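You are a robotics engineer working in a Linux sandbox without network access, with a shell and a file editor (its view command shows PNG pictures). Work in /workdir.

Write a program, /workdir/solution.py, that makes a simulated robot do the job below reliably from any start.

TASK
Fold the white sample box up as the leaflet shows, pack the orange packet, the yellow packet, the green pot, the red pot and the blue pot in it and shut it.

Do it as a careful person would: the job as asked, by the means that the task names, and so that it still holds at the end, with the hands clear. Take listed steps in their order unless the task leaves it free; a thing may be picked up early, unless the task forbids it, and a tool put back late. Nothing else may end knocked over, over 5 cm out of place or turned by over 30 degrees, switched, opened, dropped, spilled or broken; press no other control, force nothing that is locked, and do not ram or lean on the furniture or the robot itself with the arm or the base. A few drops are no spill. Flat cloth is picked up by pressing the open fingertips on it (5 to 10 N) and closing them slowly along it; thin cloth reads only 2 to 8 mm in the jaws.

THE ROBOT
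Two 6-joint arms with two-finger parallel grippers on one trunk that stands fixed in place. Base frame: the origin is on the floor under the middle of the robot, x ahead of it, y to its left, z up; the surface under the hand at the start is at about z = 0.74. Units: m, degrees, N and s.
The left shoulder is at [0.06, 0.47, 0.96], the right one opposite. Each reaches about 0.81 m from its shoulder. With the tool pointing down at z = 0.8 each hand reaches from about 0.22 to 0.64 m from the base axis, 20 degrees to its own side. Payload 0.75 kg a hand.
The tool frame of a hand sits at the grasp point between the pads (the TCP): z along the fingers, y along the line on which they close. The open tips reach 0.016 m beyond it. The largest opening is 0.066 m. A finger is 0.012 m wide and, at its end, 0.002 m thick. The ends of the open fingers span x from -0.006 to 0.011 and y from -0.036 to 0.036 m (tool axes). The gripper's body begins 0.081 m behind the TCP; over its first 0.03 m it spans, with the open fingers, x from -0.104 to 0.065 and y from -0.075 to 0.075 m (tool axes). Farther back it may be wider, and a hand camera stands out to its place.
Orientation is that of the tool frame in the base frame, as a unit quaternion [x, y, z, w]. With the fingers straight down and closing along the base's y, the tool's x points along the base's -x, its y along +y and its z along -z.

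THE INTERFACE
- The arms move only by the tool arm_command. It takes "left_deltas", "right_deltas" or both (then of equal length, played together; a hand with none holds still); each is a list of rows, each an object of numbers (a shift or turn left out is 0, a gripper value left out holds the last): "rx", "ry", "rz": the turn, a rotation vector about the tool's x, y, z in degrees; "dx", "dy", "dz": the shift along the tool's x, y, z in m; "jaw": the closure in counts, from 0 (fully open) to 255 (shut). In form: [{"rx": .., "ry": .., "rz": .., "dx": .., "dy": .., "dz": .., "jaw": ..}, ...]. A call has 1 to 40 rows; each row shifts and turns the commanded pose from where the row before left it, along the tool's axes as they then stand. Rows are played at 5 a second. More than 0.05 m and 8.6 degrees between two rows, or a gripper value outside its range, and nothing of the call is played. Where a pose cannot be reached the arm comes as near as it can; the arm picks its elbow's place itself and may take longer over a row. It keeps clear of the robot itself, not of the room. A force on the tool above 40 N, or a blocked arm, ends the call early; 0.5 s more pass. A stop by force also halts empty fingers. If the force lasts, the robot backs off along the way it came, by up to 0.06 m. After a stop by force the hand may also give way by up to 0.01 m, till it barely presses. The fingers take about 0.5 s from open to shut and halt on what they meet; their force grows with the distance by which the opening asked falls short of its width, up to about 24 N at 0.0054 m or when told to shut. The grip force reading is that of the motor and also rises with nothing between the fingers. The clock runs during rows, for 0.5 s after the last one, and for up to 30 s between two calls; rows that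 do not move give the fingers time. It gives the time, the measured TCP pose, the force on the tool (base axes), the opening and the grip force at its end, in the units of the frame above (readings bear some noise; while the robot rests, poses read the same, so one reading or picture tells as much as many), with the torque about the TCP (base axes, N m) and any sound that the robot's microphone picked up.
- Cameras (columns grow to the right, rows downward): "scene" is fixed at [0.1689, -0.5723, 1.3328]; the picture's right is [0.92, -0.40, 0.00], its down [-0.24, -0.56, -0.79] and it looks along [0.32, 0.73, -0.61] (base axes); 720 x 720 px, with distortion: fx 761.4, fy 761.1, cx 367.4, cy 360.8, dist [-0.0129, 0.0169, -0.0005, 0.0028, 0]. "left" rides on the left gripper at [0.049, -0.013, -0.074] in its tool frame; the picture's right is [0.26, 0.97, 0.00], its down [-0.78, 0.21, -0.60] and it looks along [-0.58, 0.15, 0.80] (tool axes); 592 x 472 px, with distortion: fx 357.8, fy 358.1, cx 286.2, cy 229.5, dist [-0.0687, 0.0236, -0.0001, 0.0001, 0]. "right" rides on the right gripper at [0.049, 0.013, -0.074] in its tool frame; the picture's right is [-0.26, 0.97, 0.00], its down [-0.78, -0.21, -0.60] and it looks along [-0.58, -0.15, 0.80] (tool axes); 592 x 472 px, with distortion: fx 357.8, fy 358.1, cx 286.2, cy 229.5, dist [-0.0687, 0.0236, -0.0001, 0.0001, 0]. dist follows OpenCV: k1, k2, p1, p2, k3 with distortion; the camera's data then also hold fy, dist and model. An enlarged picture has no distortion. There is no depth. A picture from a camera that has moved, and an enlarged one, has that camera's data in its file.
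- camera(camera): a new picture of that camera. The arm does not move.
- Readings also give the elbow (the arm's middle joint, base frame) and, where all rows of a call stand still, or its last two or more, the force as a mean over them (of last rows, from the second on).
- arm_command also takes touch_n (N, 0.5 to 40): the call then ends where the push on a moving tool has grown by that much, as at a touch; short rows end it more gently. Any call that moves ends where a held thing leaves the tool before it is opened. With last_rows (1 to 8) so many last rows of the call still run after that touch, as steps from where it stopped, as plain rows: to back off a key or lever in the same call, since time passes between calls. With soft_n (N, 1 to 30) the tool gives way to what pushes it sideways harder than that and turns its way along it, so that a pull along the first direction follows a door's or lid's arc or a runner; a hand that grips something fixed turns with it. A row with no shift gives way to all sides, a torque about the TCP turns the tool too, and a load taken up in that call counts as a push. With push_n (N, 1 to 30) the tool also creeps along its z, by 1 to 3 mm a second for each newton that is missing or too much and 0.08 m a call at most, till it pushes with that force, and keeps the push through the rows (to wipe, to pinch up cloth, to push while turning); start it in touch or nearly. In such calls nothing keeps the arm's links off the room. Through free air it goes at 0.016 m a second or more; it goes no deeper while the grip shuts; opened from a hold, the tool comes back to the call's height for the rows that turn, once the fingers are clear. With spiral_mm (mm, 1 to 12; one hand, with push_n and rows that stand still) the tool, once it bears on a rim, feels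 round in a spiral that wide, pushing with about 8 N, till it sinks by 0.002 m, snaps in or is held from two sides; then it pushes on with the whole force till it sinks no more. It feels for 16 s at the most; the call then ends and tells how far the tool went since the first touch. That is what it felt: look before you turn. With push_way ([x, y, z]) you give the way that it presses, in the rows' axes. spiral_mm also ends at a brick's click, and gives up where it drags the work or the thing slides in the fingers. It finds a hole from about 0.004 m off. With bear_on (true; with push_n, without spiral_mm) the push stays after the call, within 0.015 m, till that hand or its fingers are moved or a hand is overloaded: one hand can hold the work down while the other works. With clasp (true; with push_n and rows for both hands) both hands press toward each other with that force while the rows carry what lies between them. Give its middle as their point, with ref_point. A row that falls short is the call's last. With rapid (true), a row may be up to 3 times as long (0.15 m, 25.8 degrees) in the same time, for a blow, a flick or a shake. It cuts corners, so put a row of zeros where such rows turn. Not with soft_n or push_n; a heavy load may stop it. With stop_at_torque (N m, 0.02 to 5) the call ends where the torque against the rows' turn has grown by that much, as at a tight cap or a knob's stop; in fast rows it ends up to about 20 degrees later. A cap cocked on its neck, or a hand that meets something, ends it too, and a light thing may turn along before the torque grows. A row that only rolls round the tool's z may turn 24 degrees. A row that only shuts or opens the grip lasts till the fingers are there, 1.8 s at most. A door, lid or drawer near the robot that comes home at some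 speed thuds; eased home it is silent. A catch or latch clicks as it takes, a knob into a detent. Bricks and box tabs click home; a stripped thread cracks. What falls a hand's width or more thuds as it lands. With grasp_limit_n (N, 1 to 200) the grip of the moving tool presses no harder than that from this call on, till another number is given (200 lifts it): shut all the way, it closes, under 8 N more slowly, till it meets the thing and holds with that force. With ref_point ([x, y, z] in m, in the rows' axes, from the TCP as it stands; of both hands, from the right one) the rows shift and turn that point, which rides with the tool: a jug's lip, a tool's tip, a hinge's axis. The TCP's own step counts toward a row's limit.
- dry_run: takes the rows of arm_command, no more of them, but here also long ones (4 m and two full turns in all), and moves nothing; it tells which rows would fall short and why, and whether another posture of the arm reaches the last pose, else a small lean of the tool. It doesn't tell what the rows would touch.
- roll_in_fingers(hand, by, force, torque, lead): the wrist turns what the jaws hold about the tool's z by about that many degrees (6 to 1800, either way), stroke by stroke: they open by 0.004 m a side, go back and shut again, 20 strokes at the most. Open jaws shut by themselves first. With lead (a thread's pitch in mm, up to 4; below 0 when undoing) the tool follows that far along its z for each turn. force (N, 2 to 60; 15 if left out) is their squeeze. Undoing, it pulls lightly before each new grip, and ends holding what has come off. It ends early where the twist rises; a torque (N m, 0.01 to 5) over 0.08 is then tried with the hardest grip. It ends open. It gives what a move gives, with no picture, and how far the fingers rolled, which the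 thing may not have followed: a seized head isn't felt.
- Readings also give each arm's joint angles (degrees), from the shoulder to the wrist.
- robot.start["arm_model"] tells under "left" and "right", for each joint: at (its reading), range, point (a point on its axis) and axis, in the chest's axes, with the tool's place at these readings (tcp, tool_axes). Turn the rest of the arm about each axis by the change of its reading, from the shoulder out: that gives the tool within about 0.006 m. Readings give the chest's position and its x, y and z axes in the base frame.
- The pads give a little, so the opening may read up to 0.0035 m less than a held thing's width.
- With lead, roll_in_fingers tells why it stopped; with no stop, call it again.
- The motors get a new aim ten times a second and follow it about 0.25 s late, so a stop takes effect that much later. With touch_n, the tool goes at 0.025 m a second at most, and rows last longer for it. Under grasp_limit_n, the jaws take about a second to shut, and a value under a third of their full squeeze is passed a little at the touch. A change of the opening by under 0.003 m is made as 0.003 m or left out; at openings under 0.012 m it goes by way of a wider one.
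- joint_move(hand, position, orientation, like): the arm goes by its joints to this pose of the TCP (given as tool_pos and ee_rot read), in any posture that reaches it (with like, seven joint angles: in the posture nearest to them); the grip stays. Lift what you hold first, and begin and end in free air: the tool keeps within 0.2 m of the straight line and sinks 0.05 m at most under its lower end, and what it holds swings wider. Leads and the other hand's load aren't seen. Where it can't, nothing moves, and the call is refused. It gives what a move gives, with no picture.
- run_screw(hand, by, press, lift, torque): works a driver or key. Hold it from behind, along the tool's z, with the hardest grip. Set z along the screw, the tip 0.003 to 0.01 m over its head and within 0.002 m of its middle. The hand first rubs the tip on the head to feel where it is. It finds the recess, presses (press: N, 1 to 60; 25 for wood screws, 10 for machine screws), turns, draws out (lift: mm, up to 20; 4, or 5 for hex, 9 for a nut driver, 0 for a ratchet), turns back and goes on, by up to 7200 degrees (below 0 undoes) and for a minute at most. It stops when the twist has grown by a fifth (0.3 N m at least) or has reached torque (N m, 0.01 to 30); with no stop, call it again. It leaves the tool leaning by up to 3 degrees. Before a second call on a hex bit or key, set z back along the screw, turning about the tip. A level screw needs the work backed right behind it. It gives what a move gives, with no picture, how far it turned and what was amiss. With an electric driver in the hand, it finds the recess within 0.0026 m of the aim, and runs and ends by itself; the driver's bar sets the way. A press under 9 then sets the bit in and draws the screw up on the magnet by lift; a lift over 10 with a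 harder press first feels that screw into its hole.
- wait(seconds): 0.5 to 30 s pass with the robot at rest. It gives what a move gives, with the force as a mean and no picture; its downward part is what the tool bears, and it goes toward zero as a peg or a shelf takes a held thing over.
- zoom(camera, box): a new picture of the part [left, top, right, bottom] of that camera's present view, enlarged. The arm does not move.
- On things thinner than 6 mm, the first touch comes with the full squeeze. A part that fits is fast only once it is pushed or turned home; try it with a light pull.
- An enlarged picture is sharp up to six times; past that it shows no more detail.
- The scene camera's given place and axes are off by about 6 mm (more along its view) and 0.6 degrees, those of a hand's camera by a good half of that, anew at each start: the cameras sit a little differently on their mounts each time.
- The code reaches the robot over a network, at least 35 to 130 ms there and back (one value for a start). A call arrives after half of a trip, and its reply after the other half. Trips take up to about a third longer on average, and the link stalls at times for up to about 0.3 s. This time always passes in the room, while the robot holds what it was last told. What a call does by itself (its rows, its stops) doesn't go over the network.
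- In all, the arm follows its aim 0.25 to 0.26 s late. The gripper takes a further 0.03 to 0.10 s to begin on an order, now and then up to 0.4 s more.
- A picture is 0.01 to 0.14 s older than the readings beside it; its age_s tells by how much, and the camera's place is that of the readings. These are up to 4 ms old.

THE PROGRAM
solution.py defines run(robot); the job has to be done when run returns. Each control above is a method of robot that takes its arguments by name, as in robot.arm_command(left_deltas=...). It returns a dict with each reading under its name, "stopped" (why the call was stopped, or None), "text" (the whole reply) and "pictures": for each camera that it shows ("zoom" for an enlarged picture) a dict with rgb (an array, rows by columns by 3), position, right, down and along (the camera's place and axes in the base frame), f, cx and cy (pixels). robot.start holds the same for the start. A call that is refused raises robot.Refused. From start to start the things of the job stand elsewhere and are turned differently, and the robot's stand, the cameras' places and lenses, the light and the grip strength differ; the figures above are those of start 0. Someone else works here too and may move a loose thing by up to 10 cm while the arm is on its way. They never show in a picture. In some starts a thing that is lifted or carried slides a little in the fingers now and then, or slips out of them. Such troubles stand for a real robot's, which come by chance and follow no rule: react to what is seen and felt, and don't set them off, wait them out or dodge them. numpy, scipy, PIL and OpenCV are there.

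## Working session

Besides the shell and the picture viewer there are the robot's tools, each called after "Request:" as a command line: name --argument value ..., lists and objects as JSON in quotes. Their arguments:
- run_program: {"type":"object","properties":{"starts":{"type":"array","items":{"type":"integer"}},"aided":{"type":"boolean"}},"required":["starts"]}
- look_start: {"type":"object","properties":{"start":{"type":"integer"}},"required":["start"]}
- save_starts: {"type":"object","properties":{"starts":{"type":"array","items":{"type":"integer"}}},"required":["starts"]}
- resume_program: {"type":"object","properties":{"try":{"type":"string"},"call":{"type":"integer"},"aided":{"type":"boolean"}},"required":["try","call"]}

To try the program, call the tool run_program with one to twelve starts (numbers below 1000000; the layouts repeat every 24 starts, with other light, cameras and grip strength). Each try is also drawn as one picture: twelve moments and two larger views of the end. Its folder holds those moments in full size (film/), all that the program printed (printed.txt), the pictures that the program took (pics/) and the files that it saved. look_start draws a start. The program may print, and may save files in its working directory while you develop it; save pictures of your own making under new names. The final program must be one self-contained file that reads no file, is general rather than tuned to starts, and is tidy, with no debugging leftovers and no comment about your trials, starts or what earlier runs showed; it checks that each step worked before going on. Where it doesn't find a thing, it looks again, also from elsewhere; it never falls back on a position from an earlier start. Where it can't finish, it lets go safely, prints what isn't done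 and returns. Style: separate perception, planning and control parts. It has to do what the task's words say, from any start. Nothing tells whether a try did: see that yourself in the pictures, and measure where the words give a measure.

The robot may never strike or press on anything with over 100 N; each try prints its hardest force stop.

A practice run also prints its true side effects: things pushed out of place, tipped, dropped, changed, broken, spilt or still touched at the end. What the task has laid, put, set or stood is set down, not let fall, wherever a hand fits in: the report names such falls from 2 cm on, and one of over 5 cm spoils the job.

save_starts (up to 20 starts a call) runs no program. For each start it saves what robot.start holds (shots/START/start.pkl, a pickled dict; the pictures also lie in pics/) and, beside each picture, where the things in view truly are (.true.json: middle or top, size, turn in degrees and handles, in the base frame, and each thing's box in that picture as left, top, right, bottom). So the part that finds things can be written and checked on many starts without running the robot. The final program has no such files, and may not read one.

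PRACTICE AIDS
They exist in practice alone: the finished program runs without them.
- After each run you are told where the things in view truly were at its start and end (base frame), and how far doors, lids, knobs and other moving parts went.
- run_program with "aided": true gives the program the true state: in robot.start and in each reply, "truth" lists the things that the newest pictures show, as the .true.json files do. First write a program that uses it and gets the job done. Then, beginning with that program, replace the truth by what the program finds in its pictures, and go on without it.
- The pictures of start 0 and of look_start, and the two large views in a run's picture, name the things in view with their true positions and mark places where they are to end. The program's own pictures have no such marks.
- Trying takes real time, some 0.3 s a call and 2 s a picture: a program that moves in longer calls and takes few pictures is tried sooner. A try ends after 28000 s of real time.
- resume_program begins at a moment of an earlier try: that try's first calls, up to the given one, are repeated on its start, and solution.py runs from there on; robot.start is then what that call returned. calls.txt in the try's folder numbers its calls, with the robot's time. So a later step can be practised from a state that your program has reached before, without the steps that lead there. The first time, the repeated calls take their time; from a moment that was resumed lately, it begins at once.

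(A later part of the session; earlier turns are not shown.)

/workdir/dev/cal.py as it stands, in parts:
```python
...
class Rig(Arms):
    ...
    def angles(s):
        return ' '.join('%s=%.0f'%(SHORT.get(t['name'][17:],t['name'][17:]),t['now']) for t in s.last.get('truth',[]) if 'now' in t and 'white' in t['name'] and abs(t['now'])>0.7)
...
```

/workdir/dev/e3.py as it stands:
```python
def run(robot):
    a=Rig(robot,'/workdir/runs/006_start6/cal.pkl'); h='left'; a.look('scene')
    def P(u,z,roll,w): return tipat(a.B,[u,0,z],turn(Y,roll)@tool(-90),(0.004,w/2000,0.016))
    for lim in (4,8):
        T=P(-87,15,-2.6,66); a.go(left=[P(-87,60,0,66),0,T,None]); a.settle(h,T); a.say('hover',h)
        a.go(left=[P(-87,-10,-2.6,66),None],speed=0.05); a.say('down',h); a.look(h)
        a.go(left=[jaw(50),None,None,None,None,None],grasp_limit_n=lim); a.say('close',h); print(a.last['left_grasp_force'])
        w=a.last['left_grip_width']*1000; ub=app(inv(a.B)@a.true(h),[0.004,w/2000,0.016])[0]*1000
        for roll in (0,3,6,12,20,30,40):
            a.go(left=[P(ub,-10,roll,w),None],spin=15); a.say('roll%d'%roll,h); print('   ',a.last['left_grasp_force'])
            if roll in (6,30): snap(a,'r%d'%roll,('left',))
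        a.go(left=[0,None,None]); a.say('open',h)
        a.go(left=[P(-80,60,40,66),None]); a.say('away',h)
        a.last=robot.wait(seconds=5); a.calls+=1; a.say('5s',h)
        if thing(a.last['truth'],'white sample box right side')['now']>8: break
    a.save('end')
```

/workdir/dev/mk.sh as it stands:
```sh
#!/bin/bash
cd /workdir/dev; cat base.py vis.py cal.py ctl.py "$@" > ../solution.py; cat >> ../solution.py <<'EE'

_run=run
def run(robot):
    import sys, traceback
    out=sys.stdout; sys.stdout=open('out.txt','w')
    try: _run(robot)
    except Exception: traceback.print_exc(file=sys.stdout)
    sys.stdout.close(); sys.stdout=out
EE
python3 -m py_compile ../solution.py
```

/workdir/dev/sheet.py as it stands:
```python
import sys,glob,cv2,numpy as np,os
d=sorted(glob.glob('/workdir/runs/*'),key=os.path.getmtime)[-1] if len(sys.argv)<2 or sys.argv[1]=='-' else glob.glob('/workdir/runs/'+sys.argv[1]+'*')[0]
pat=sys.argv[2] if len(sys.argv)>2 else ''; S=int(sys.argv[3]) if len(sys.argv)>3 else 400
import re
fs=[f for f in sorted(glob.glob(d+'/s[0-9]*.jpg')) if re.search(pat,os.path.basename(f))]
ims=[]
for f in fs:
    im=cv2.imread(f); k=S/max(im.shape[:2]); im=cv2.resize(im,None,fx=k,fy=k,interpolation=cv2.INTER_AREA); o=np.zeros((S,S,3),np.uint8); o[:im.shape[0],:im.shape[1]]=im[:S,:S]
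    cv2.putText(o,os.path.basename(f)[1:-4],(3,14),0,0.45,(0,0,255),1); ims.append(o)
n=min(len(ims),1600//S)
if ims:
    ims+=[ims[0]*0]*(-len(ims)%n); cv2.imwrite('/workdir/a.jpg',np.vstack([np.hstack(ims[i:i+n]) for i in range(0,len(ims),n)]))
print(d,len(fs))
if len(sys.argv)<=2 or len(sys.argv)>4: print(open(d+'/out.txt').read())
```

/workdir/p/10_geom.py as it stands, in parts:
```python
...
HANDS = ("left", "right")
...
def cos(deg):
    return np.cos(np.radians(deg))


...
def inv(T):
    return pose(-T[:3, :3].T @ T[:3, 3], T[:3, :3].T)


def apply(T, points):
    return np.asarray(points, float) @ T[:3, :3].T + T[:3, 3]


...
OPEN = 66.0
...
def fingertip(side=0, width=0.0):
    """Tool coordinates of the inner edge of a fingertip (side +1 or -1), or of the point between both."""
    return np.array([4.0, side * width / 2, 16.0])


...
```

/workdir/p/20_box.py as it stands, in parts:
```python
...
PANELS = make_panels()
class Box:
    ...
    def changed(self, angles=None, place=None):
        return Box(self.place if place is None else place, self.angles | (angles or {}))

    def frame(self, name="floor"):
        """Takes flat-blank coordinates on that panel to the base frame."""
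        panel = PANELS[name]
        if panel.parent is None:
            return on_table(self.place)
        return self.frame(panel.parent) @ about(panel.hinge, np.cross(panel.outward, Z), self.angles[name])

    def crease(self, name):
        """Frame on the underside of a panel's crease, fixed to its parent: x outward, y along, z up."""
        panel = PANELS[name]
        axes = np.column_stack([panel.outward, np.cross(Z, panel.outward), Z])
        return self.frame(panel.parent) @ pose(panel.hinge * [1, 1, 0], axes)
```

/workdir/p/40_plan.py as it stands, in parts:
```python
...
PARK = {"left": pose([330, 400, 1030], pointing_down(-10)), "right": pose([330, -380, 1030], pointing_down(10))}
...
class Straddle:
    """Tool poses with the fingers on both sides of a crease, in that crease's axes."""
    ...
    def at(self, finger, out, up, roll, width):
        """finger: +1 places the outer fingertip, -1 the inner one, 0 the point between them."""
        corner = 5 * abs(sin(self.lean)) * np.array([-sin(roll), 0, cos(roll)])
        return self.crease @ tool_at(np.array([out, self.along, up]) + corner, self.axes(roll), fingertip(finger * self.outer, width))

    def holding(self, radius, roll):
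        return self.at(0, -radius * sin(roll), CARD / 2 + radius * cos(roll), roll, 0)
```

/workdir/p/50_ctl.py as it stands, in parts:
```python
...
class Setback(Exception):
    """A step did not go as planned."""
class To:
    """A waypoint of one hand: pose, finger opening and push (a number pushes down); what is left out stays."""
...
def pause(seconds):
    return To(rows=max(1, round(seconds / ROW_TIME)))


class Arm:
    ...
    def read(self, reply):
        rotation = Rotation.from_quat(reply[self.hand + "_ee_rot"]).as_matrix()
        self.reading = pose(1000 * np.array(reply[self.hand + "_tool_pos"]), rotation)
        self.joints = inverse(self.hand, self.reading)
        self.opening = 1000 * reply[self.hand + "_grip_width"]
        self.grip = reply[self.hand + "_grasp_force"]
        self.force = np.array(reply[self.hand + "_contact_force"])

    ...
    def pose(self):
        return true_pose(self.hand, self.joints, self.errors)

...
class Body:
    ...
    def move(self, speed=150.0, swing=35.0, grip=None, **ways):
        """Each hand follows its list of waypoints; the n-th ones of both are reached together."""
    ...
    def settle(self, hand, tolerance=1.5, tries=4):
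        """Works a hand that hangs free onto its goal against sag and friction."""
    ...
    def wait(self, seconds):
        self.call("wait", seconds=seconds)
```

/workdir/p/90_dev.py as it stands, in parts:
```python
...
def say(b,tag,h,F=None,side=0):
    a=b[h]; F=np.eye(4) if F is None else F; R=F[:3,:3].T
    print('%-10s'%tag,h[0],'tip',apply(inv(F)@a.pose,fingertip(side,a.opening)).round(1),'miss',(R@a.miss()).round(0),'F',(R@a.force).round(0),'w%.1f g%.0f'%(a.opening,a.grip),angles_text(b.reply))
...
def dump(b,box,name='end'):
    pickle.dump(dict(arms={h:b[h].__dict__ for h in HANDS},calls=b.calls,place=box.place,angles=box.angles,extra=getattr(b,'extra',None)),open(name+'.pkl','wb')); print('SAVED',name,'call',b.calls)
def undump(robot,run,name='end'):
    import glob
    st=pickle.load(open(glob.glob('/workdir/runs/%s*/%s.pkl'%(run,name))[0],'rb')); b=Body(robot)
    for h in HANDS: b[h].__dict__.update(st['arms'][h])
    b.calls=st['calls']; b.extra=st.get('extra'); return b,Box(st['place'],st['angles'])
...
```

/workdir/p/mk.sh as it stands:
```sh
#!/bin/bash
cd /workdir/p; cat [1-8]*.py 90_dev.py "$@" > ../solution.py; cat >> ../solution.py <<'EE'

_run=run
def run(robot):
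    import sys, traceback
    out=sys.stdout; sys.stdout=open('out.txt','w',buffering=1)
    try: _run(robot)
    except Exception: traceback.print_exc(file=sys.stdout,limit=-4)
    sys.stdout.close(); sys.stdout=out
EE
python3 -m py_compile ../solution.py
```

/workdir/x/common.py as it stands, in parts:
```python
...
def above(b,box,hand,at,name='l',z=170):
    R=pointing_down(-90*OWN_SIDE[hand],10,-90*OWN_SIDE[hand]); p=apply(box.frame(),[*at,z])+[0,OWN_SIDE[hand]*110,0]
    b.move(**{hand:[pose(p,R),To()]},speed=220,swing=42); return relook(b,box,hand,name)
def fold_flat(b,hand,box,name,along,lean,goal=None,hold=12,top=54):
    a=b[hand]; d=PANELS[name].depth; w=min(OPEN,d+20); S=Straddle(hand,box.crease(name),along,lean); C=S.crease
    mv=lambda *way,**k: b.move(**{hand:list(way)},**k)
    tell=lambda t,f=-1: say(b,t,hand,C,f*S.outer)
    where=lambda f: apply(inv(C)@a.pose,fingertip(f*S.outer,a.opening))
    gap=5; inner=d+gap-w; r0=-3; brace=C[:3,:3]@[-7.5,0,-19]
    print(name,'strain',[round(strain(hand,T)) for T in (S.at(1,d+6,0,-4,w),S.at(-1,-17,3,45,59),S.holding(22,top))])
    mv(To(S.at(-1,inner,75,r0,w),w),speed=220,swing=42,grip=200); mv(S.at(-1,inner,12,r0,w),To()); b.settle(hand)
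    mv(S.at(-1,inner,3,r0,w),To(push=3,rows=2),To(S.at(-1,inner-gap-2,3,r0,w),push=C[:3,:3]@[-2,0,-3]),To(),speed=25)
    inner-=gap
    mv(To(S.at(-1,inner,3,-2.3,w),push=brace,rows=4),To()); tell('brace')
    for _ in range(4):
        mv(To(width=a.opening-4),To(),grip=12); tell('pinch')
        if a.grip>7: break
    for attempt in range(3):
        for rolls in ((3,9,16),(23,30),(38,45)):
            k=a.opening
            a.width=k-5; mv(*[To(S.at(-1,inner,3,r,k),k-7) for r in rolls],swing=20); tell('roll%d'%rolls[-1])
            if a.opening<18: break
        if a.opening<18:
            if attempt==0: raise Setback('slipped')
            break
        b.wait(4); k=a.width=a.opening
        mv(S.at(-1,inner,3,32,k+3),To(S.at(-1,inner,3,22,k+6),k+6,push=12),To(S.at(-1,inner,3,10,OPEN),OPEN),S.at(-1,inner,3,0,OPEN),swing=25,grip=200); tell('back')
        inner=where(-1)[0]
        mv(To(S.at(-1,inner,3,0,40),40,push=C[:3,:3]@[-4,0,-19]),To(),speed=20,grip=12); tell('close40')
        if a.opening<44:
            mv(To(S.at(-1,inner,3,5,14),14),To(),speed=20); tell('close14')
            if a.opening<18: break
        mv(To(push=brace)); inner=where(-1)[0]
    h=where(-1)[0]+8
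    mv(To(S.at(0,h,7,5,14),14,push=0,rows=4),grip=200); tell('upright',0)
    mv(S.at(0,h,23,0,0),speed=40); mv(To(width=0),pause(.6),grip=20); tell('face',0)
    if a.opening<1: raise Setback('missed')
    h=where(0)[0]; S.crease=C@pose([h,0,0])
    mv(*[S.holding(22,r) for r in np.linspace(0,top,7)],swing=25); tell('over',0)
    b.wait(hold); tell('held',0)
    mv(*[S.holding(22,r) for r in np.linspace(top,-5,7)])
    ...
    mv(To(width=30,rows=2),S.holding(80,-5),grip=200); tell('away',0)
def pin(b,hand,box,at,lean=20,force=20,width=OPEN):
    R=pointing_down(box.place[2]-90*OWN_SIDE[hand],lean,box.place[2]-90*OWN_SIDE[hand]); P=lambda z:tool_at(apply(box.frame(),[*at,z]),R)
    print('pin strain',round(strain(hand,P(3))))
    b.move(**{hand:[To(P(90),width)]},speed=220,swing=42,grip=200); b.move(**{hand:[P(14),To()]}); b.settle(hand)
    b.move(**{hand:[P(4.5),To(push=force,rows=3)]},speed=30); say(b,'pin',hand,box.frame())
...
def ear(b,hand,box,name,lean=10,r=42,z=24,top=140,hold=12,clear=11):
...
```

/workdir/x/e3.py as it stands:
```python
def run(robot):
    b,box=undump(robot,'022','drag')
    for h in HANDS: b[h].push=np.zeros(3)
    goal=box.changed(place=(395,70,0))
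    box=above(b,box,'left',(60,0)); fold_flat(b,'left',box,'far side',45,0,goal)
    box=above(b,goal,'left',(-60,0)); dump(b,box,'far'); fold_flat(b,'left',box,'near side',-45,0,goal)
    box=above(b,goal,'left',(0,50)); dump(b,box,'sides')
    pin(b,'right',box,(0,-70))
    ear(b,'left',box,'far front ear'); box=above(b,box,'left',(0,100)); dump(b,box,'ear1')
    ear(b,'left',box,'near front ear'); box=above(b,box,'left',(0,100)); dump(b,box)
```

```bash
cd /workdir; python3 dev/sheet.py
```

```text
/workdir/runs/026_start6 1
far side strain [-4, -68, -61]
brace      l tip [-18.6  47.3   3.3] miss [ 1. -2. -0.] F [13. -4. 15.] w66.0 g0  @380,80,2,2
pinch      l tip [-17.8  47.6   3.2] miss [ 2. -2. -0.] F [12. -4. 16.] w63.3 g5  @379,80,1,2
pinch      l tip [-17.6  47.7   3.2] miss [ 2. -2. -0.] F [11. -3. 17.] w61.2 g5  @377,79,2,2
pinch      l tip [-17.   47.8   3.2] miss [ 3. -2. -0.] F [ 9. -1. 17.] w58.8 g4  @376,79,2,3
pinch      l tip [-16.2  47.7   3. ] miss [ 3. -2.  0.] F [12. -4. 17.] w56.4 g6  @374,79,2,3
roll16     l tip [-23.8  48.4   3.4] miss [10. -3.  1.] F [ 8. -0. 20.] w48.0 g0  @363,77,2,4
roll30     l tip [-24.   48.4   3.4] miss [10. -3.  2.] F [ 3.  1. 20.] w39.3 g0  @363,77,2,4
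roll45     l tip [-23.7  48.3   3.8] miss [ 8. -3.  2.] F [-4.  8. 29.] w32.7 g0  @364,77,2,4
back       l tip [-24.1  46.6   3.2] miss [ 6. -0.  1.] F [-8.  7. 20.] w66.0 g1  @363,76,2,4
close40    l tip [-30.7  50.2   3.1] miss [ 1. -5.  0.] F [ 8. -1. 17.] w50.4 g10  @355,78,2,5
roll16     l tip [-38.1  49.5   3. ] miss [ 8. -4.  2.] F [10. -2. 18.] w40.2 g0  @344,77,2,5
roll30     l tip [-38.4  49.4   3.1] miss [ 8. -4.  2.] F [ 2.  2. 24.] w31.8 g0  @343,77,2,5
roll45     l tip [-38.3  49.4   3.3] miss [ 8. -4.  3.] F [-0.  6. 26.] w22.5 g0  @344,77,2,5
back       l tip [-39.2  42.8   2.9] miss [6. 3. 0.] F [-6.  3. 17.] w66.0 g1  @342,77,2,5
close40    l tip [-46.2  47.    3. ] miss [ 4. -2.  0.] F [ 7. -2. 17.] w45.0 g9  @335,79,2,6
roll16     l tip [-53.6  47.9   3.2] miss [ 8. -3.  1.] F [ 6. -1. 22.] w36.3 g0  @324,80,2,5
roll30     l tip [-53.9  48.    3.4] miss [ 9. -3.  2.] F [ 5. -1. 18.] w27.6 g0  @324,80,2,5
roll45     l tip [-53.4  47.7   3.5] miss [ 8. -2.  2.] F [-2.  6. 28.] w19.5 g0  @324,80,2,5
back       l tip [-54.7  46.    2.8] miss [7. 0. 1.] F [-8.  6. 18.] w66.0 g0  @323,79,2,5
close40    l tip [-58.7  48.    3. ] miss [ 2. -3.  0.] F [ 5. -1. 18.] w42.6 g9  @320,80,2,6
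close14    l tip [-62.6  49.1   3.1] miss [ 4. -4. -0.] F [ 4. -2. 16.] w21.6 g0  @315,80,2,6
upright    l tip [-54.8  48.6   5.3] miss [ 0. -3.  2.] F [ 2. -1. -2.] w15.3 g0  @315,80,2,6
face       l tip [-52.3  44.2  26.2] miss [-2.  1. -3.] F [-3.  4.  0.] w0.0 g0  @315,80,2,6
Traceback (most recent call last):
  File "solution.py", line 559, in run
    try: _run(robot)
         ~~~~^^^^^^^
  File "solution.py", line 548, in run
    box=above(b,box,'left',(60,0)); fold_flat(b,'left',box,'far side',45,0,goal)
                                    ~~~~~~~~~^^^^^^^^^^^^^^^^^^^^^^^^^^^^^^^^^^^
  File "solution.py", line 515, in fold_flat
    if a.opening<1: raise Setback('missed')
                    ^^^^^^^^^^^^^^^^^^^^^^^
<run_path>.Setback: missed
```

```bash
cd /workdir/p; python3 - <<'E'
s=open('../x/common.py').read()
i=s.index("    mv(To(S.at(-1,inner,3,-2.3,w),push=brace"); j=s.index("    for attempt")
s=s[:i]+"""    mv(To(S.at(-1,inner,3,r0,w),push=brace,rows=4),To(S.at(-1,inner,3,r0,w-2),w-4),pause(.4),grip=12); tell('preload')
    mv(To(S.at(-1,inner,3,2,a.opening),rows=4)); tell('lift')
    mv(To(width=0),pause(.4)); tell('pinch')
"""+s[j:]
s=s.replace("r0=-3; brace","r0=-3.4; brace")
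s=s.replace("((3,9,16),(23,30),(38,45))","((6,11,16),(23,30),(38,45))")
s=s.replace("a.width=k-5; mv(*[To(S.at(-1,inner,3,r,k),k-7) for r in rolls],swing=20); tell('roll%d'%rolls[-1])\n            if a.opening<18","mv(*[S.at(-1,inner,3,r,k) for r in rolls],swing=20); tell('roll%d'%rolls[-1])\n            if a.opening<18")
s=s.replace("mv(To(push=brace)); inner","mv(To(push=brace,width=0)); inner")
open('../x/common.py','w').write(s)
E
./mk.sh ../x/common.py ../x/e3.py
```

```text
(no output)
```

Request:
resume_program --try "022_start6" --call 41 --aided true

```text
start 6: the program ran to its end; ended at 90 s after 15 calls; force stops 0; side effects: sample box is still touched; sample box left side is still touched; picture: runs/027_start6/film.png
truly, at the start (base frame, m): white sample box middle [0.389, 0.011, 0.741], turned -177.0 degrees; orange packet middle [0.598, -0.048, 0.75], turned -99.0 degrees; white sample box inside top [0.389, 0.01, 0.743], turned -177.0 degrees; yellow packet middle [0.607, -0.196, 0.75], turned -97.0 degrees; green pot middle [0.554, 0.194, 0.75], turned -89.0 degrees; red pot middle [0.6, 0.108, 0.75], turned -102.0 degrees; blue pot middle [0.596, 0.031, 0.75], turned -80.0 degrees; white sample box wall top middle [0.382, 0.144, 0.741], turned to -0.0 degrees (shut 90.0, open 0.0); white sample box inner wall middle [0.38, 0.171, 0.741], turned to 0.0 degrees (shut 90.0, open 0.0); white sample box front wall middle [0.383, 0.117, 0.741], turned to -0.0 degrees (shut 90.0, open 0.0); white sample box right front ear middle [0.258, 0.112, 0.741], turned to -0.0 degrees (shut 90.0, open 0.0); white sample box back wall middle [0.395, -0.094, 0.741], turned to -0.0 degrees (shut 90.0, open 0.0); white sample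 box right back ear middle [0.27, -0.101, 0.741], turned to 0.0 degrees (shut 90.0, open 0.0); white sample box lid middle [0.401, -0.195, 0.741], turned to 0.0 degrees (shut 90.0, open 0.0); white sample box right lid wing middle [0.286, -0.204, 0.741], turned to 0.0 degrees (shut 90.0, open 0.0); white sample box right side middle [0.264, 0.004, 0.741], turned to 0.0 degrees (shut 90.0, open 0.0)
truly, at the end (base frame, m): white sample box middle [0.365, 0.08, 0.742], turned -178.0 degrees; orange packet middle [0.598, -0.048, 0.75], turned -99.0 degrees; yellow packet middle [0.607, -0.196, 0.75], turned -97.0 degrees; green pot middle [0.554, 0.194, 0.75], turned -89.0 degrees; red pot middle [0.6, 0.108, 0.75], turned -102.0 degrees; blue pot middle [0.596, 0.031, 0.75], turned -80.0 degrees; white sample box left side middle [0.489, 0.084, 0.751], turned to 22.5 degrees (shut 90.0, open 0.0); white sample box left front ear middle [0.485, 0.192, 0.751], turned to 0.0 degrees (shut 90.0, open 0.0); white sample box front wall middle [0.362, 0.186, 0.742], turned to 0.1 degrees (shut 90.0, open 0.0); white sample box wall top middle [0.361, 0.213, 0.742], turned to 0.1 degrees (shut 90.0, open 0.0); white sample box left back ear middle [0.493, -0.021, 0.751], turned to 0.0 degrees (shut 90.0, open 0.0); white sample box inner wall middle [0.36, 0.24, 0.742], turned to 0.0 degrees (shut 90.0, open 0.0); white sample box back wall middle [0.369, -0.026, 0.742], turned to 0.0 degrees (shut 90.0, open 0.0); white sample box right side middle [0.24, 0.075, 0.742], turned to 0.0 degrees (shut 90.0, open 0.0); white sample box right front ear middle [0.236, 0.183, 0.742], turned to -0.0 degrees (shut 90.0, open 0.0); white sample box left lid wing middle [0.488, -0.125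, 0.742], turned to 0.1 degrees (shut 90.0, open 0.0)
truly, parts that move: white sample box wall top turns from 90 (shut) to 0 (open) degrees: -0 at the start, -0 to 0.1 on the way, 0.1 at the end; white sample box inner wall turns from 90 (shut) to 0 (open) degrees: 0 at the start, 0 to 0 on the way, 0 at the end; white sample box front wall turns from 90 (shut) to 0 (open) degrees: -0 at the start, -0 to 0.1 on the way, 0.1 at the end; white sample box right front ear turns from 90 (shut) to 0 (open) degrees: -0 at the start, -0 to -0 on the way, -0 at the end; white sample box back wall turns from 90 (shut) to 0 (open) degrees: -0 at the start, -0 to -0 on the way, 0 at the end; white sample box right back ear turns from 90 (shut) to 0 (open) degrees: 0 at the start, 0 to 0 on the way, 0 at the end; white sample box lid turns from 90 (shut) to 0 (open) degrees: 0 at the start, 0 to 0 on the way, 0 at the end; white sample box right lid wing turns from 90 (shut) to 0 (open) degrees: 0 at the start, 0 to 0 on the way, 0 at the end
```

```bash
cd /workdir; python3 dev/sheet.py
```

```text
/workdir/runs/027_start6 1
far side strain [-4, -68, -61]
preload    l tip [-15.4  48.3   3.7] miss [-2. -3. -1.] F [14. -4. 17.] w63.6 g5  @381,80,2,2
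lift       l tip [-21.8  48.7   3.1] miss [ 4. -4.  1.] F [10. -2. 20.] w62.7 g2 SF=4 @375,79,1,3
pinch      l tip [-22.   48.8   3.2] miss [ 5. -4.  1.] F [ 9. -1. 20.] w62.4 g10 SF=4 @375,79,1,3
roll16     l tip [-22.3  48.8   3.3] miss [ 5. -4.  1.] F [ 9. -0. 22.] w61.2 g10 SF=23 @374,79,1,3
roll30     l tip [-21.5  48.8   3.6] miss [ 5. -4.  1.] F [ 8. -1. 20.] w57.6 g8 SF=41 @374,79,1,3
roll45     l tip [-16.3  48.8   4.3] miss [ 1. -4.  1.] F [ 9.  0. 24.] w50.7 g9 SF=55 @374,79,1,3
   TEXT 56 ['stopped in row 2 (left hand): the held thing left the tool; the commanded pose is now the measured one']
Traceback (most recent call last):
  File "solution.py", line 547, in run
    box=above(b,box,'left',(60,0)); fold_flat(b,'left',box,'far side',45,0,goal)
                                    ~~~~~~~~~^^^^^^^^^^^^^^^^^^^^^^^^^^^^^^^^^^^
  File "solution.py", line 504, in fold_flat
    mv(S.at(-1,inner,3,32,k+3),To(S.at(-1,inner,3,22,k+6),k+6,push=12),To(S.at(-1,inner,3,10,OPEN),OPEN),S.at(-1,inner,3,0,OPEN),swing=25,grip=200); tell('back')
    ~~^^^^^^^^^^^^^^^^^^^^^^^^^^^^^^^^^^^^^^^^^^^^^^^^^^^^^^^^^^^^^^^^^^^^^^^^^^^^^^^^^^^^^^^^^^^^^^^^^^^^^^^^^^^^^^^^^^^^^^^^^^^^^^^^^^^^^^^^^^^^^
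  File "solution.py", line 484, in <lambda>
    mv=lambda *way,**k: b.move(**{hand:list(way)},**k)
                        ~~~~~~^^^^^^^^^^^^^^^^^^^^^^^^
  File "solution.py", line 388, in move
    raise Setback(reply["stopped"] or "a pose was out of reach")
<run_path>.Setback: stopped in row 2 (left hand): the held thing left the tool; the commanded pose is now the measured one
```

```bash
cd /workdir/p; python3 - <<'E'
s=open('../x/common.py').read()
s=s.replace("mv(S.at(-1,inner,3,32,k+3),To(S.at(-1,inner,3,22,k+6),k+6,push=12),To(S.at(-1,inner,3,10,OPEN),OPEN),S.at(-1,inner,3,0,OPEN),swing=25,grip=200); tell('back')",
"inner=where(-1)[0]; mv(To(S.at(-1,inner,3,43,k+4),k+4,push=13),To(S.at(-1,inner,3,20,OPEN),OPEN),S.at(-1,inner,3,0,OPEN),swing=25); tell('back')")
open('../x/common.py','w').write(s)
E
./mk.sh ../x/common.py ../x/e3.py
```

```text
(no output)
```

Request:
resume_program --try "022_start6" --call 41 --aided true

```text
start 6: the program ran to its end; ended at 85 s after 13 calls; force stops 0; side effects: sample box is still touched; picture: runs/028_start6/film.png
truly, at the start (base frame, m): white sample box middle [0.389, 0.011, 0.741], turned -177.0 degrees; orange packet middle [0.598, -0.048, 0.75], turned -99.0 degrees; white sample box inside top [0.389, 0.01, 0.743], turned -177.0 degrees; yellow packet middle [0.607, -0.196, 0.75], turned -97.0 degrees; green pot middle [0.554, 0.194, 0.75], turned -89.0 degrees; red pot middle [0.6, 0.108, 0.75], turned -102.0 degrees; blue pot middle [0.596, 0.031, 0.75], turned -80.0 degrees; white sample box wall top middle [0.382, 0.144, 0.741], turned to -0.0 degrees (shut 90.0, open 0.0); white sample box inner wall middle [0.38, 0.171, 0.741], turned to 0.0 degrees (shut 90.0, open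 0.0); white sample box front wall middle [0.383, 0.117, 0.741], turned to -0.0 degrees (shut 90.0, open 0.0); white sample box right front ear middle [0.258, 0.112, 0.741], turned to -0.0 degrees (shut 90.0, open 0.0); white sample box back wall middle [0.395, -0.094, 0.741], turned to -0.0 degrees (shut 90.0, open 0.0); white sample box right back ear middle [0.27, -0.101, 0.741], turned to 0.0 degrees (shut 90.0, open 0.0); white sample box lid middle [0.401, -0.195, 0.741], turned to 0.0 degrees (shut 90.0, open 0.0); white sample box right lid wing middle [0.286, -0.204, 0.741], turned to 0.0 degrees (shut 90.0, open 0.0); white sample box right side middle [0.264, 0.004, 0.741], turned to 0.0 degrees (shut 90.0, open 0.0)
truly, at the end (base frame, m): white sample box middle [0.37, 0.079, 0.741], turned -177.0 degrees; orange packet middle [0.598, -0.048, 0.75], turned -99.0 degrees; yellow packet middle [0.607, -0.196, 0.75], turned -97.0 degrees; green pot middle [0.554, 0.194, 0.75], turned -89.0 degrees; red pot middle [0.6, 0.108, 0.75], turned -102.0 degrees; blue pot middle [0.596, 0.031, 0.75], turned -80.0 degrees; white sample box left side middle [0.495, 0.085, 0.748], turned to 16.1 degrees (shut 90.0, open 0.0); white sample box left front ear middle [0.489, 0.193, 0.748], turned to 0.0 degrees (shut 90.0, open 0.0); white sample box front wall middle [0.365, 0.185, 0.742], turned to 0.0 degrees (shut 90.0, open 0.0); white sample box wall top middle [0.363, 0.212, 0.742], turned to 0.1 degrees (shut 90.0, open 0.0); white sample box left back ear middle [0.5, -0.02, 0.748], turned to 0.0 degrees (shut 90.0, open 0.0); white sample box inner wall middle [0.362, 0.239, 0.742], turned to 0.0 degrees (shut 90.0, open 0.0); white sample box back wall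 middle [0.375, -0.026, 0.742], turned to 0.0 degrees (shut 90.0, open 0.0); white sample box right side middle [0.244, 0.073, 0.742], turned to 0.0 degrees (shut 90.0, open 0.0); white sample box right front ear middle [0.239, 0.18, 0.742], turned to 0.0 degrees (shut 90.0, open 0.0); white sample box left lid wing middle [0.496, -0.124, 0.742], turned to 0.1 degrees (shut 90.0, open 0.0)
truly, parts that move: white sample box wall top turns from 90 (shut) to 0 (open) degrees: -0 at the start, -0 to 0.1 on the way, 0.1 at the end; white sample box inner wall turns from 90 (shut) to 0 (open) degrees: 0 at the start, 0 to 0 on the way, 0 at the end; white sample box front wall turns from 90 (shut) to 0 (open) degrees: -0 at the start, -0 to -0 on the way, 0 at the end; white sample box right front ear turns from 90 (shut) to 0 (open) degrees: -0 at the start, -0 to -0 on the way, 0 at the end; white sample box back wall turns from 90 (shut) to 0 (open) degrees: -0 at the start, -0 to -0 on the way, 0 at the end; white sample box right back ear turns from 90 (shut) to 0 (open) degrees: 0 at the start, 0 to 0 on the way, 0 at the end; white sample box lid turns from 90 (shut) to 0 (open) degrees: 0 at the start, 0 to 0 on the way, 0 at the end; white sample box right lid wing turns from 90 (shut) to 0 (open) degrees: 0 at the start, 0 to 0 on the way, 0 at the end
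```

```bash
cd /workdir; python3 dev/sheet.py
```

```text
/workdir/runs/028_start6 1
far side strain [-4, -68, -61]
preload    l tip [-15.4  46.9   3.9] miss [-2. -2. -1.] F [17. -6. 17.] w63.9 g6  @382,80,2,2
lift       l tip [-21.9  48.    3. ] miss [ 5. -3.  1.] F [12. -4. 19.] w62.7 g2 SF=4 @375,80,1,3
pinch      l tip [-23.2  48.1   3. ] miss [ 6. -3.  1.] F [ 9. -1. 21.] w61.5 g10 SF=4 @373,80,1,3
roll16     l tip [-23.1  48.4   3.3] miss [ 6. -3.  1.] F [ 8. -0. 23.] w60.3 g10 SF=22 @373,80,1,3
roll30     l tip [-20.3  48.6   3.9] miss [ 5. -3.  1.] F [ 7. -1. 17.] w53.4 g7 SF=38 @370,79,1,3
roll45     l tip [-18.9  48.4   3.9] miss [15. -3. 13.] F [-3.  5. 22.] w12.6 g0 SF=16 @370,79,1,3
Traceback (most recent call last):
  File "solution.py", line 558, in run
    try: _run(robot)
         ~~~~^^^^^^^
  File "solution.py", line 547, in run
    box=above(b,box,'left',(60,0)); fold_flat(b,'left',box,'far side',45,0,goal)
                                    ~~~~~~~~~^^^^^^^^^^^^^^^^^^^^^^^^^^^^^^^^^^^
  File "solution.py", line 501, in fold_flat
    if attempt==0: raise Setback('slipped')
                   ^^^^^^^^^^^^^^^^^^^^^^^^
<run_path>.Setback: slipped
```

```bash
cd /workdir/p; python3 - <<'E'
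s=open('../x/common.py').read()
i=s.index("def fold_flat"); j=s.index("def pin(")
s=s[:i]+'''def fold_pass(b,hand,box,name,along,lean,goal=None,hold=10,top=54):
    a=b[hand]; d=PANELS[name].depth; th=box.angles[name]; S=Straddle(hand,box.crease(name),along,lean); C=S.crease
    mv=lambda *way,**k: b.move(**{hand:list(way)},**k)
    tell=lambda t,f=-1: say(b,t,hand,C,f*S.outer)
    where=lambda f: apply(inv(C)@a.pose,fingertip(f*S.outer,a.opening))
    brace=lambda s,n=19: C[:3,:3]@[-s,0,-n]
    def hover(inner,r0,w):
        mv(To(S.at(-1,inner,75,r0,w),w),speed=220,swing=42,grip=200); mv(S.at(-1,inner,12,r0,w),To()); b.settle(hand)
    def let_go(inner,r):
        k=a.width=a.opening; inner=where(-1)[0]
        mv(To(S.at(-1,inner,3,r-2,k+4),k+4,push=12),To(S.at(-1,inner,5,r-10,OPEN),OPEN,push=0,rows=3),S.at(-1,inner,70,5,OPEN)); tell('away')
    print(name,'%.0f'%th)
    if th<7:
        w=min(OPEN,d+20); gap=5; inner=d+gap-w; r0=-3.4
        hover(inner,r0,w)
        mv(S.at(-1,inner,3,r0,w),To(push=3,rows=2),To(S.at(-1,inner-gap-2,3,r0,w),push=brace(2,3)),To(),speed=25)
        inner-=gap
        mv(To(S.at(-1,inner,3,r0,w),push=brace(7.5),rows=4),To(S.at(-1,inner,3,r0,w-2),w-4),pause(.4),grip=12)
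        k=a.opening
        mv(To(S.at(-1,inner,3,2,k),rows=4),To(width=k-10),pause(.4),*[S.at(-1,inner,3,r,k) for r in (6,10,14)],swing=20); tell('roll14')
        k=a.opening
        mv(*[S.at(-1,inner,3,r,k) for r in (19,24)],swing=20,grip=9); tell('roll24')
        b.wait(3); let_go(inner,24)
    elif th<32:
        reach=d*cos(th); w=min(OPEN,reach+24); inner=reach+5-w; r0=-1
        hover(inner,r0,w)
        mv(S.at(-1,inner,3,r0,w),To(push=brace(3),rows=3),To(S.at(-1,inner,3,r0,w-6),w-14,rows=4),To(),speed=25,grip=9); tell('pinch')
        for rolls,g in (((5,10,15,20),9),((26,32),7),((39,46),5)):
            k=a.opening
            mv(*[To(S.at(-1,inner,3,r,k),max(k-10,8)) for r in rolls],swing=20,grip=g); tell('roll%d'%rolls[-1])
        b.wait(4); let_go(inner,46)
    else:
        inner=-9; w=min(OPEN,max(30,d*cos(th)+18))
        hover(inner,0,w)
        mv(S.at(-1,inner,3,0,w),To(push=brace(3),rows=3),To(S.at(-1,inner,3,5,14),14,rows=int(w/5)),To(),speed=25,grip=12); tell('close')
        if a.opening>19: let_go(inner,10); return
        h=where(-1)[0]+8
        mv(To(S.at(0,h,7,5,14),14,push=0,rows=4),S.at(0,h,23,0,0),To(width=0),pause(.6),speed=40,grip=20); tell('face',0)
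        if a.opening<1: raise Setback('missed')
        h=where(0)[0]; S.crease=C@pose([h,0,0])
        mv(*[S.holding(22,r) for r in np.linspace(0,top,7)],swing=25); tell('over',0)
        b.wait(hold); tell('held',0)
        mv(*[S.holding(22,r) for r in np.linspace(top,-5,7)])
        if goal is not None:
            S.crease=goal.crease(name); mv(S.holding(22,-5),To(),speed=60,swing=12); b.settle(hand); C=S.crease; tell('moved',0)
        mv(To(width=30,rows=2),S.holding(80,-5),grip=200); tell('away',0)
def fold_flat(b,hand,box,name,along,lean,goal=None,**k):
    for n in range(6):
        if box.angles[name]>72: break
        fold_pass(b,hand,box,name,along,lean,goal,**k)
        c=apply(inv(box.frame())@box.crease(name),[-40,0,0]); box=above(b,box,hand,c[:2])
    return box
'''+s[j:]
open('../x/common.py','w').write(s)
E
cat > ../x/e3.py <<'E'
def run(robot):
    b,box=undump(robot,'022','drag')
    for h in HANDS: b[h].push=np.zeros(3)
    goal=box.changed(place=(395,70,0))
    box=above(b,box,'left',(60,0)); box=fold_flat(b,'left',box,'far side',45,0,goal)
    dump(b,box,'far'); box=fold_flat(b,'left',box,'near side',-45,0,goal)
    dump(b,box,'sides')
    pin(b,'right',box,(0,-70))
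    ear(b,'left',box,'far front ear'); box=above(b,box,'left',(0,100)); dump(b,box,'ear1')
    ear(b,'left',box,'near front ear'); box=above(b,box,'left',(0,100)); dump(b,box)
E
./mk.sh ../x/common.py ../x/e3.py
```

```text
(no output)
```

Request:
resume_program --try "022_start6" --call 41 --aided true

```text
start 6: the program ran to its end; ended at 337 s after 144 calls; force stops 0; side effects: sample box is still touched; picture: runs/029_start6/film.png
truly, at the start (base frame, m): white sample box middle [0.389, 0.011, 0.741], turned -177.0 degrees; orange packet middle [0.598, -0.048, 0.75], turned -99.0 degrees; white sample box inside top [0.389, 0.01, 0.743], turned -177.0 degrees; yellow packet middle [0.607, -0.196, 0.75], turned -97.0 degrees; green pot middle [0.554, 0.194, 0.75], turned -89.0 degrees; red pot middle [0.6, 0.108, 0.75], turned -102.0 degrees; blue pot middle [0.596, 0.031, 0.75], turned -80.0 degrees; white sample box wall top middle [0.382, 0.144, 0.741], turned to -0.0 degrees (shut 90.0, open 0.0); white sample box inner wall middle [0.38, 0.171, 0.741], turned to 0.0 degrees (shut 90.0, open 0.0); white sample box front wall middle [0.383, 0.117, 0.741], turned to -0.0 degrees (shut 90.0, open 0.0); white sample box right front ear middle [0.258, 0.112, 0.741], turned to -0.0 degrees (shut 90.0, open 0.0); white sample box back wall middle [0.395, -0.094, 0.741], turned to -0.0 degrees (shut 90.0, open 0.0); white sample box right back ear middle [0.27, -0.101, 0.741], turned to 0.0 degrees (shut 90.0, open 0.0); white sample box lid middle [0.401, -0.195, 0.741], turned to 0.0 degrees (shut 90.0, open 0.0); white sample box right lid wing middle [0.286, -0.204, 0.741], turned to 0.0 degrees (shut 90.0, open 0.0);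 white sample box right side middle [0.264, 0.004, 0.741], turned to 0.0 degrees (shut 90.0, open 0.0)
truly, at the end (base frame, m): white sample box middle [0.458, 0.07, 0.741], turned 179.0 degrees; orange packet middle [0.598, -0.048, 0.75], turned -99.0 degrees; white sample box inside top [0.458, 0.068, 0.743], turned 179.0 degrees; yellow packet middle [0.61, -0.197, 0.75], turned -98.0 degrees; green pot middle [0.592, 0.196, 0.75], turned -85.0 degrees; red pot middle [0.6, 0.108, 0.75], turned -102.0 degrees; blue pot middle [0.596, 0.031, 0.75], turned -80.0 degrees; white sample box back wall middle [0.456, -0.036, 0.742], turned to 0.1 degrees (shut 90.0, open 0.0); white sample box left back ear middle [0.562, -0.037, 0.765], turned to -0.3 degrees (shut 90.0, open 0.0); white sample box right back ear middle [0.331, -0.034, 0.742], turned to 1.3 degrees (shut 90.0, open 0.0); white sample box lid middle [0.455, -0.136, 0.742], turned to -0.1 degrees (shut 90.0, open 0.0); white sample box left side middle [0.563, 0.069, 0.765], turned to 81.0 degrees (shut 90.0, open 0.0); white sample box right side middle [0.332, 0.071, 0.742], turned to 0.3 degrees (shut 90.0, open 0.0); white sample box right lid wing middle [0.34, -0.138, 0.742], turned to 0.9 degrees (shut 90.0, open 0.0); white sample box inner wall middle [0.46, 0.23, 0.742], turned to 1.0 degrees (shut 90.0, open 0.0); white sample box left lid wing middle [0.571, -0.141, 0.742], turned to 0.1 degrees (shut 90.0, open 0.0)
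truly, parts that move: white sample box wall top turns from 90 (shut) to 0 (open) degrees: -0 at the start, -0 to 2.2 on the way, 0.4 at the end; white sample box inner wall turns from 90 (shut) to 0 (open) degrees: 0 at the start, 0 to 4.3 on the way, 1 at the end; white sample box front wall turns from 90 (shut) to 0 (open) degrees: -0 at the start, -8.6 to 0.4 on the way, 0 at the end; white sample box right front ear turns from 90 (shut) to 0 (open) degrees: -0 at the start, -0 to 0.4 on the way, 0.4 at the end; white sample box back wall turns from 90 (shut) to 0 (open) degrees: -0 at the start, -0.2 to 2.1 on the way, 0.1 at the end; white sample box right back ear turns from 90 (shut) to 0 (open) degrees: 0 at the start, 0 to 2 on the way, 1.3 at the end; white sample box lid turns from 90 (shut) to 0 (open) degrees: 0 at the start, -0.1 to 0 on the way, -0.1 at the end; white sample box right lid wing turns from 90 (shut) to 0 (open) degrees: 0 at the start, 0 to 1 on the way, 0.9 at the end
```

```bash
cd /workdir; python3 dev/sheet.py
```

```text
/workdir/runs/029_start6 14
far side 0
roll14     l tip [-22.8  48.9   3.3] miss [ 6. -4.  1.] F [ 7. -0. 22.] w60.9 g10 SF=20 @374,79,1,3
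roll24     l tip [-22.7  49.    3.5] miss [ 5. -4.  0.] F [ 9. -3. 20.] w59.4 g6 SF=33 @374,79,1,3
away       l tip [-23.   44.9  63.7] miss [1. 0. 7.] F [-1.  0. -2.] w63.9 g0 SF=14 @375,77,2,2
far side 14
pinch      l tip [-14.   47.7   3. ] miss [-0. -3.  0.] F [10. -5. 18.] w60.3 g6 SF=15 @373,78,1,3
roll20     l tip [-15.4  48.3   3.4] miss [ 3. -3.  0.] F [ 8. -6. 17.] w56.7 g10 SF=42 @371,78,1,3
roll32     l tip [-15.7  48.6   3.6] miss [ 3. -3.  0.] F [ 4. -2. 20.] w53.7 g5 SF=58 @371,78,1,3
roll46     l tip [-13.2  48.5   4.2] miss [ 1. -4.  1.] F [ 2.  0. 23.] w48.3 g4 SF=73 @371,78,1,3
away       l tip [-11.1  44.9  68.7] miss [-2.  0.  1.] F [-6.  4.  0.] w66.0 g0 SF=40 @371,78,2,3
far side 40
close      l tip [-11.   47.3   3.2] miss [ 1. -2. -0.] F [ 8. -4. 17.] w15.6 g6 SF=88 @369,78,1,3
face       l tip [-2.3 43.  22.3] miss [-1.  2.  1.] F [-3.  3. -0.] w2.1 g20 SF=84 @365,75,12,2 tilt4
over       l tip [-15.6  45.7  16.8] miss [-4. -1. -2.] F [ 0. -1.  1.] w2.7 g19 SF=134 SN=3 @354,77,8,3 tilt3
held       l tip [-16.1  46.9  15.8] miss [-4. -2. -1.] F [ 1. -1.  6.] w2.7 g20 SF=135 SN=3 @353,77,7,3 tilt3
moved      l tip [ 2.9 45.1 24. ] miss [-1.  0. -1.] F [ 2. -0. -3.] w2.1 g18 SF=80 EFB=-1 SN=1 @394,70,12,0 tilt4
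away       l tip [ 7.5 41.7 78.7] miss [-1.  4.  3.] F [-0. -0. -3.] w30.0 g0 SF=80 EFB=-1 SN=1 @395,70,2,0
SAVED far call 84
near side 1
roll14     l tip [-20.1 -45.4   2.8] miss [7. 0. 2.] F [ 8. -2. 20.] w52.5 g0 SF=80 EFB=-1 @402,70,1,-1
roll24     l tip [-23.3 -44.9   3.1] miss [ 6. -0.  1.] F [12. -3. 23.] w51.6 g0 SF=80 EFB=-1 @405,70,1,-1
away       l tip [-24.1 -44.1  70.4] miss [ 1. -1. -0.] F [-3.  3. -2.] w66.0 g0 SF=80 EFB=-1 @408,70,2,-1
near side 1
roll14     l tip [-19.7 -44.4   3. ] miss [ 7. -1.  2.] F [ 7. -0. 18.] w51.9 g0 SF=80 @415,70,1,-1
roll24     l tip [-22.4 -44.    3.2] miss [ 5. -1.  1.] F [11. -2. 23.] w50.7 g0 SF=80 @417,70,1,-1
away       l tip [-23.9 -45.9  70.3] miss [ 1.  0. -0.] F [-3.  4. -2.] w66.0 g0 SF=80 @419,69,2,-1
near side 0
roll14     l tip [-18.5 -45.    3.1] miss [6. 0. 2.] F [ 8. -1. 19.] w52.5 g0 SF=80 @426,70,1,-1
roll24     l tip [-21.6 -44.5   3.3] miss [ 4. -1.  0.] F [11. -3. 24.] w51.3 g0 SF=80 @429,70,1,-1
away       l tip [-24.6 -44.8  68.2] miss [ 3. -1.  2.] F [-3.  3. -2.] w66.0 g0 SF=80 @431,69,2,-1
near side 0
roll14     l tip [-17.2 -42.8   3.1] miss [ 4. -2.  2.] F [ 7. -1. 19.] w52.2 g0 SF=80 EFF=1 @434,70,1,-1
roll24     l tip [-21.1 -42.8   3.3] miss [ 3. -2.  0.] F [10. -1. 22.] w51.3 g0 SF=80 EFF=2 @437,70,1,-1
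away       l tip [-21.3 -42.1  68.5] miss [-0. -3.  1.] F [-3.  5. -1.] w66.0 g0 SF=80 EFF=2 @439,70,2,-1
near side 0
roll14     l tip [-18.4 -44.    2.9] miss [ 6. -1.  2.] F [ 7.  0. 18.] w51.9 g0 SF=80 EFF=2 @445,70,1,-1
roll24     l tip [-20.7 -44.2   3.3] miss [ 3. -1.  0.] F [12. -4. 26.] w50.4 g0 SF=80 EFF=2 @447,70,1,-1
away       l tip [-21.5 -44.1  67.6] miss [ 1. -1.  2.] F [-3.  4. -2.] w66.0 g0 SF=80 EFF=2 @450,70,2,-1
near side 0
roll14     l tip [-17.5 -43.7   3.2] miss [ 5. -1.  2.] F [ 9. -1. 21.] w51.9 g0 SF=80 EFF=2 @455,70,1,-1
roll24     l tip [-21.3 -43.5   3.1] miss [ 4. -2.  1.] F [14. -4. 26.] w50.7 g0 SF=80 EFF=2 @458,70,1,-1
away       l tip [-23.2 -43.2  69.4] miss [ 2. -2.  1.] F [-4.  4. -1.] w66.0 g0 SF=80 EFF=2 @460,70,2,-1
SAVED sides call 152
pin strain -17
pin        r tip [ -0.5 -70.    5.9] miss [ 1. -0. -1.] F [ 3.  3. 27.] w66.0 g0 EFB=-1 SF=80 @460,70,1,-1
far front ear strain [-7, -40, -15]
start      l tip [126.3 122.   23.5] miss [-0. -2.  0.] F [-1.  0. -2.] w0.0 g26 EFF=2 EFB=-1 SF=80 @460,70,1,-1
th30       l tip [ 92.8 122.6  23.3] miss [-3. -2.  1.] F [11. -3. -2.] w0.0 g26 EFF=13 FW=-4 EFB=-1 SF=110 @460,70,3,-1 tilt1
th60       l tip [ 83.7 125.2  28.2] miss [-13. -16.  -4.] F [12. -2. -0.] w0.0 g26 EFF=14 BW=2 FW=-7 WT=2 IW=3 EFB=-1 SF=119 ENB=2 @460,70,4,-1 tilt2
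th90       l tip [ 80.5 116.7  31. ] miss [-21. -27.  -7.] F [2. 7. 3.] w0.0 g26 EFF=14 BW=2 FW=-9 WT=2 EFB=-2 IW=4 SF=126 ENB=2 @460,69,4,-1 tilt2
th120      l tip [78.9 86.6 34.5] miss [-19. -20. -10.] F [-0.  5.  6.] w0.0 g26 EFF=5 SF=132 FW=-4 EFB=-1 WT=1 IW=1 ENB=1 @459,69,3,-1 tilt1
th140      l tip [76.5 62.5 32.4] miss [-10.  -9.  -8.] F [-4.  4.  4.] w0.0 g26 EFF=-2 SF=136 EFB=-2 ENB=1 @459,69,1,-1
held       l tip [76.1 60.8 32.3] miss [-10.  -8.  -8.] F [0. 2. 4.] w0.0 g26 EFF=-2 SF=136 EFB=-2 ENB=1 @459,69,1,-1
away       l tip [ 69.  105.3  82.9] miss [-1.  1.  2.] F [ 0. -0. -4.] w0.0 g26 ENB=1 SF=81 @458,70,1,-1
SAVED ear1 call 172
near front ear strain [-119, -95, -87]
start      l tip [-165.7  119.8   24. ] miss [0. 1. 0.] F [-3.  2.  2.] w0.0 g26 ENB=1 SF=81 @458,70,1,-1
th30       l tip [-89.8 119.6  26.6] miss [-0.  1. -3.] F [-4.  3.  1.] w0.0 g25 ENB=1 SF=81 @458,70,1,-1
th60       l tip [-70.1 108.1  26.5] miss [-0.  1. -2.] F [-4.  2.  1.] w0.0 g26 ENB=1 SF=81 @458,70,1,-1
th90       l tip [-58.3  90.1  26.7] miss [-1. -1. -3.] F [-3.  3.  2.] w0.0 g25 ENB=1 SF=81 @458,70,1,-1
th120      l tip [-58.4  67.3  25.7] miss [-1. -0. -2.] F [-4.  2.  1.] w0.0 g26 ENB=1 SF=81 @458,70,1,-1
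th140      l tip [-64.7  55.4  25.8] miss [-1. -2. -2.] F [-4.  3.  1.] w0.0 g26 ENB=1 SF=81 @458,70,1,-1
held       l tip [-64.   54.1  25.2] miss [-2. -1. -1.] F [-2.  1.  1.] w0.0 g26 ENB=1 SF=81 @458,70,1,-1
away       l tip [-67.2 107.2  86.1] miss [-1. -1. -1.] F [-0. -0. -2.] w0.0 g26 ENB=1 SF=81 @458,70,1,-1
SAVED end call 185
```

```bash
cd /workdir/p; python3 - <<'E'
s=open('../x/common.py').read()
i=s.index("        w=min(OPEN,d+20); gap=5"); j=s.index("        k=a.opening\n        mv(*[S.at(-1,inner,3,r,k) for r in (19,24)]")
s=s[:i]+'''        w=min(OPEN,d+22); gap=5; inner=d+gap-w
        def levels():
            A,B=where(1),where(-1); return A[2],B[2]-3,np.degrees(np.arctan2(A[2]-B[2],A[0]-B[0]))
        hover(inner,1,w)
        mv(S.at(-1,inner,3,1,w),To(push=brace(6),rows=3),To(),speed=25); _,eB,rB=levels(); tell('B')
        mv(S.at(-1,inner,3,-2.6,w),To(S.at(1,inner+w,0,-6,w),rows=2),To(),swing=10); eA,_,rA=levels(); tell('A')
        r0=np.degrees(np.arctan2(eA-eB-3,w))-(rB-1)+0.1
        print('  eB %.2f rB %.2f eA %.2f rA %.2f r0 %.2f'%(eB,rB,eA,rA,r0))
        mv(To(S.at(-1,inner,3,r0,w),rows=2),To(),swing=10); print('  ',np.round(levels(),2))
        mv(To(S.at(-1,inner,3,r0,w-gap),w-gap-7,rows=4),pause(.4),grip=12); tell('pinch'); print('  ',np.round(levels(),2))
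        k=a.opening
        mv(To(S.at(-1,inner,3,2,k),k-8,rows=2),*[S.at(-1,inner,3,r,k) for r in (6,10,14)],swing=20); tell('roll14')
'''+s[j:]
s=s.replace("for n in range(6):","for n in range(4):")
s=s.replace("    return box\ndef pin","    if box.angles[name]<72: raise Setback(name)\n    return box\ndef pin")
open('../x/common.py','w').write(s)
E
cat > ../x/e3.py <<'E'
def run(robot):
    b,box=undump(robot,'029','far')
    goal=box.changed(place=(395,70,0))
    box=fold_flat(b,'left',box,'near side',-45,0,goal)
    dump(b,box,'sides')
    b.move(left=[PARK['left']],speed=220)
    box=above(b,box,'right',(0,-200))
    for name in ('far wing','near wing','flap'):
        fold_pass(b,'right',box,name,0,0);  box=above(b,box,'right',(0,-200))
E
./mk.sh ../x/common.py ../x/e3.py
```

```text
(no output)
```

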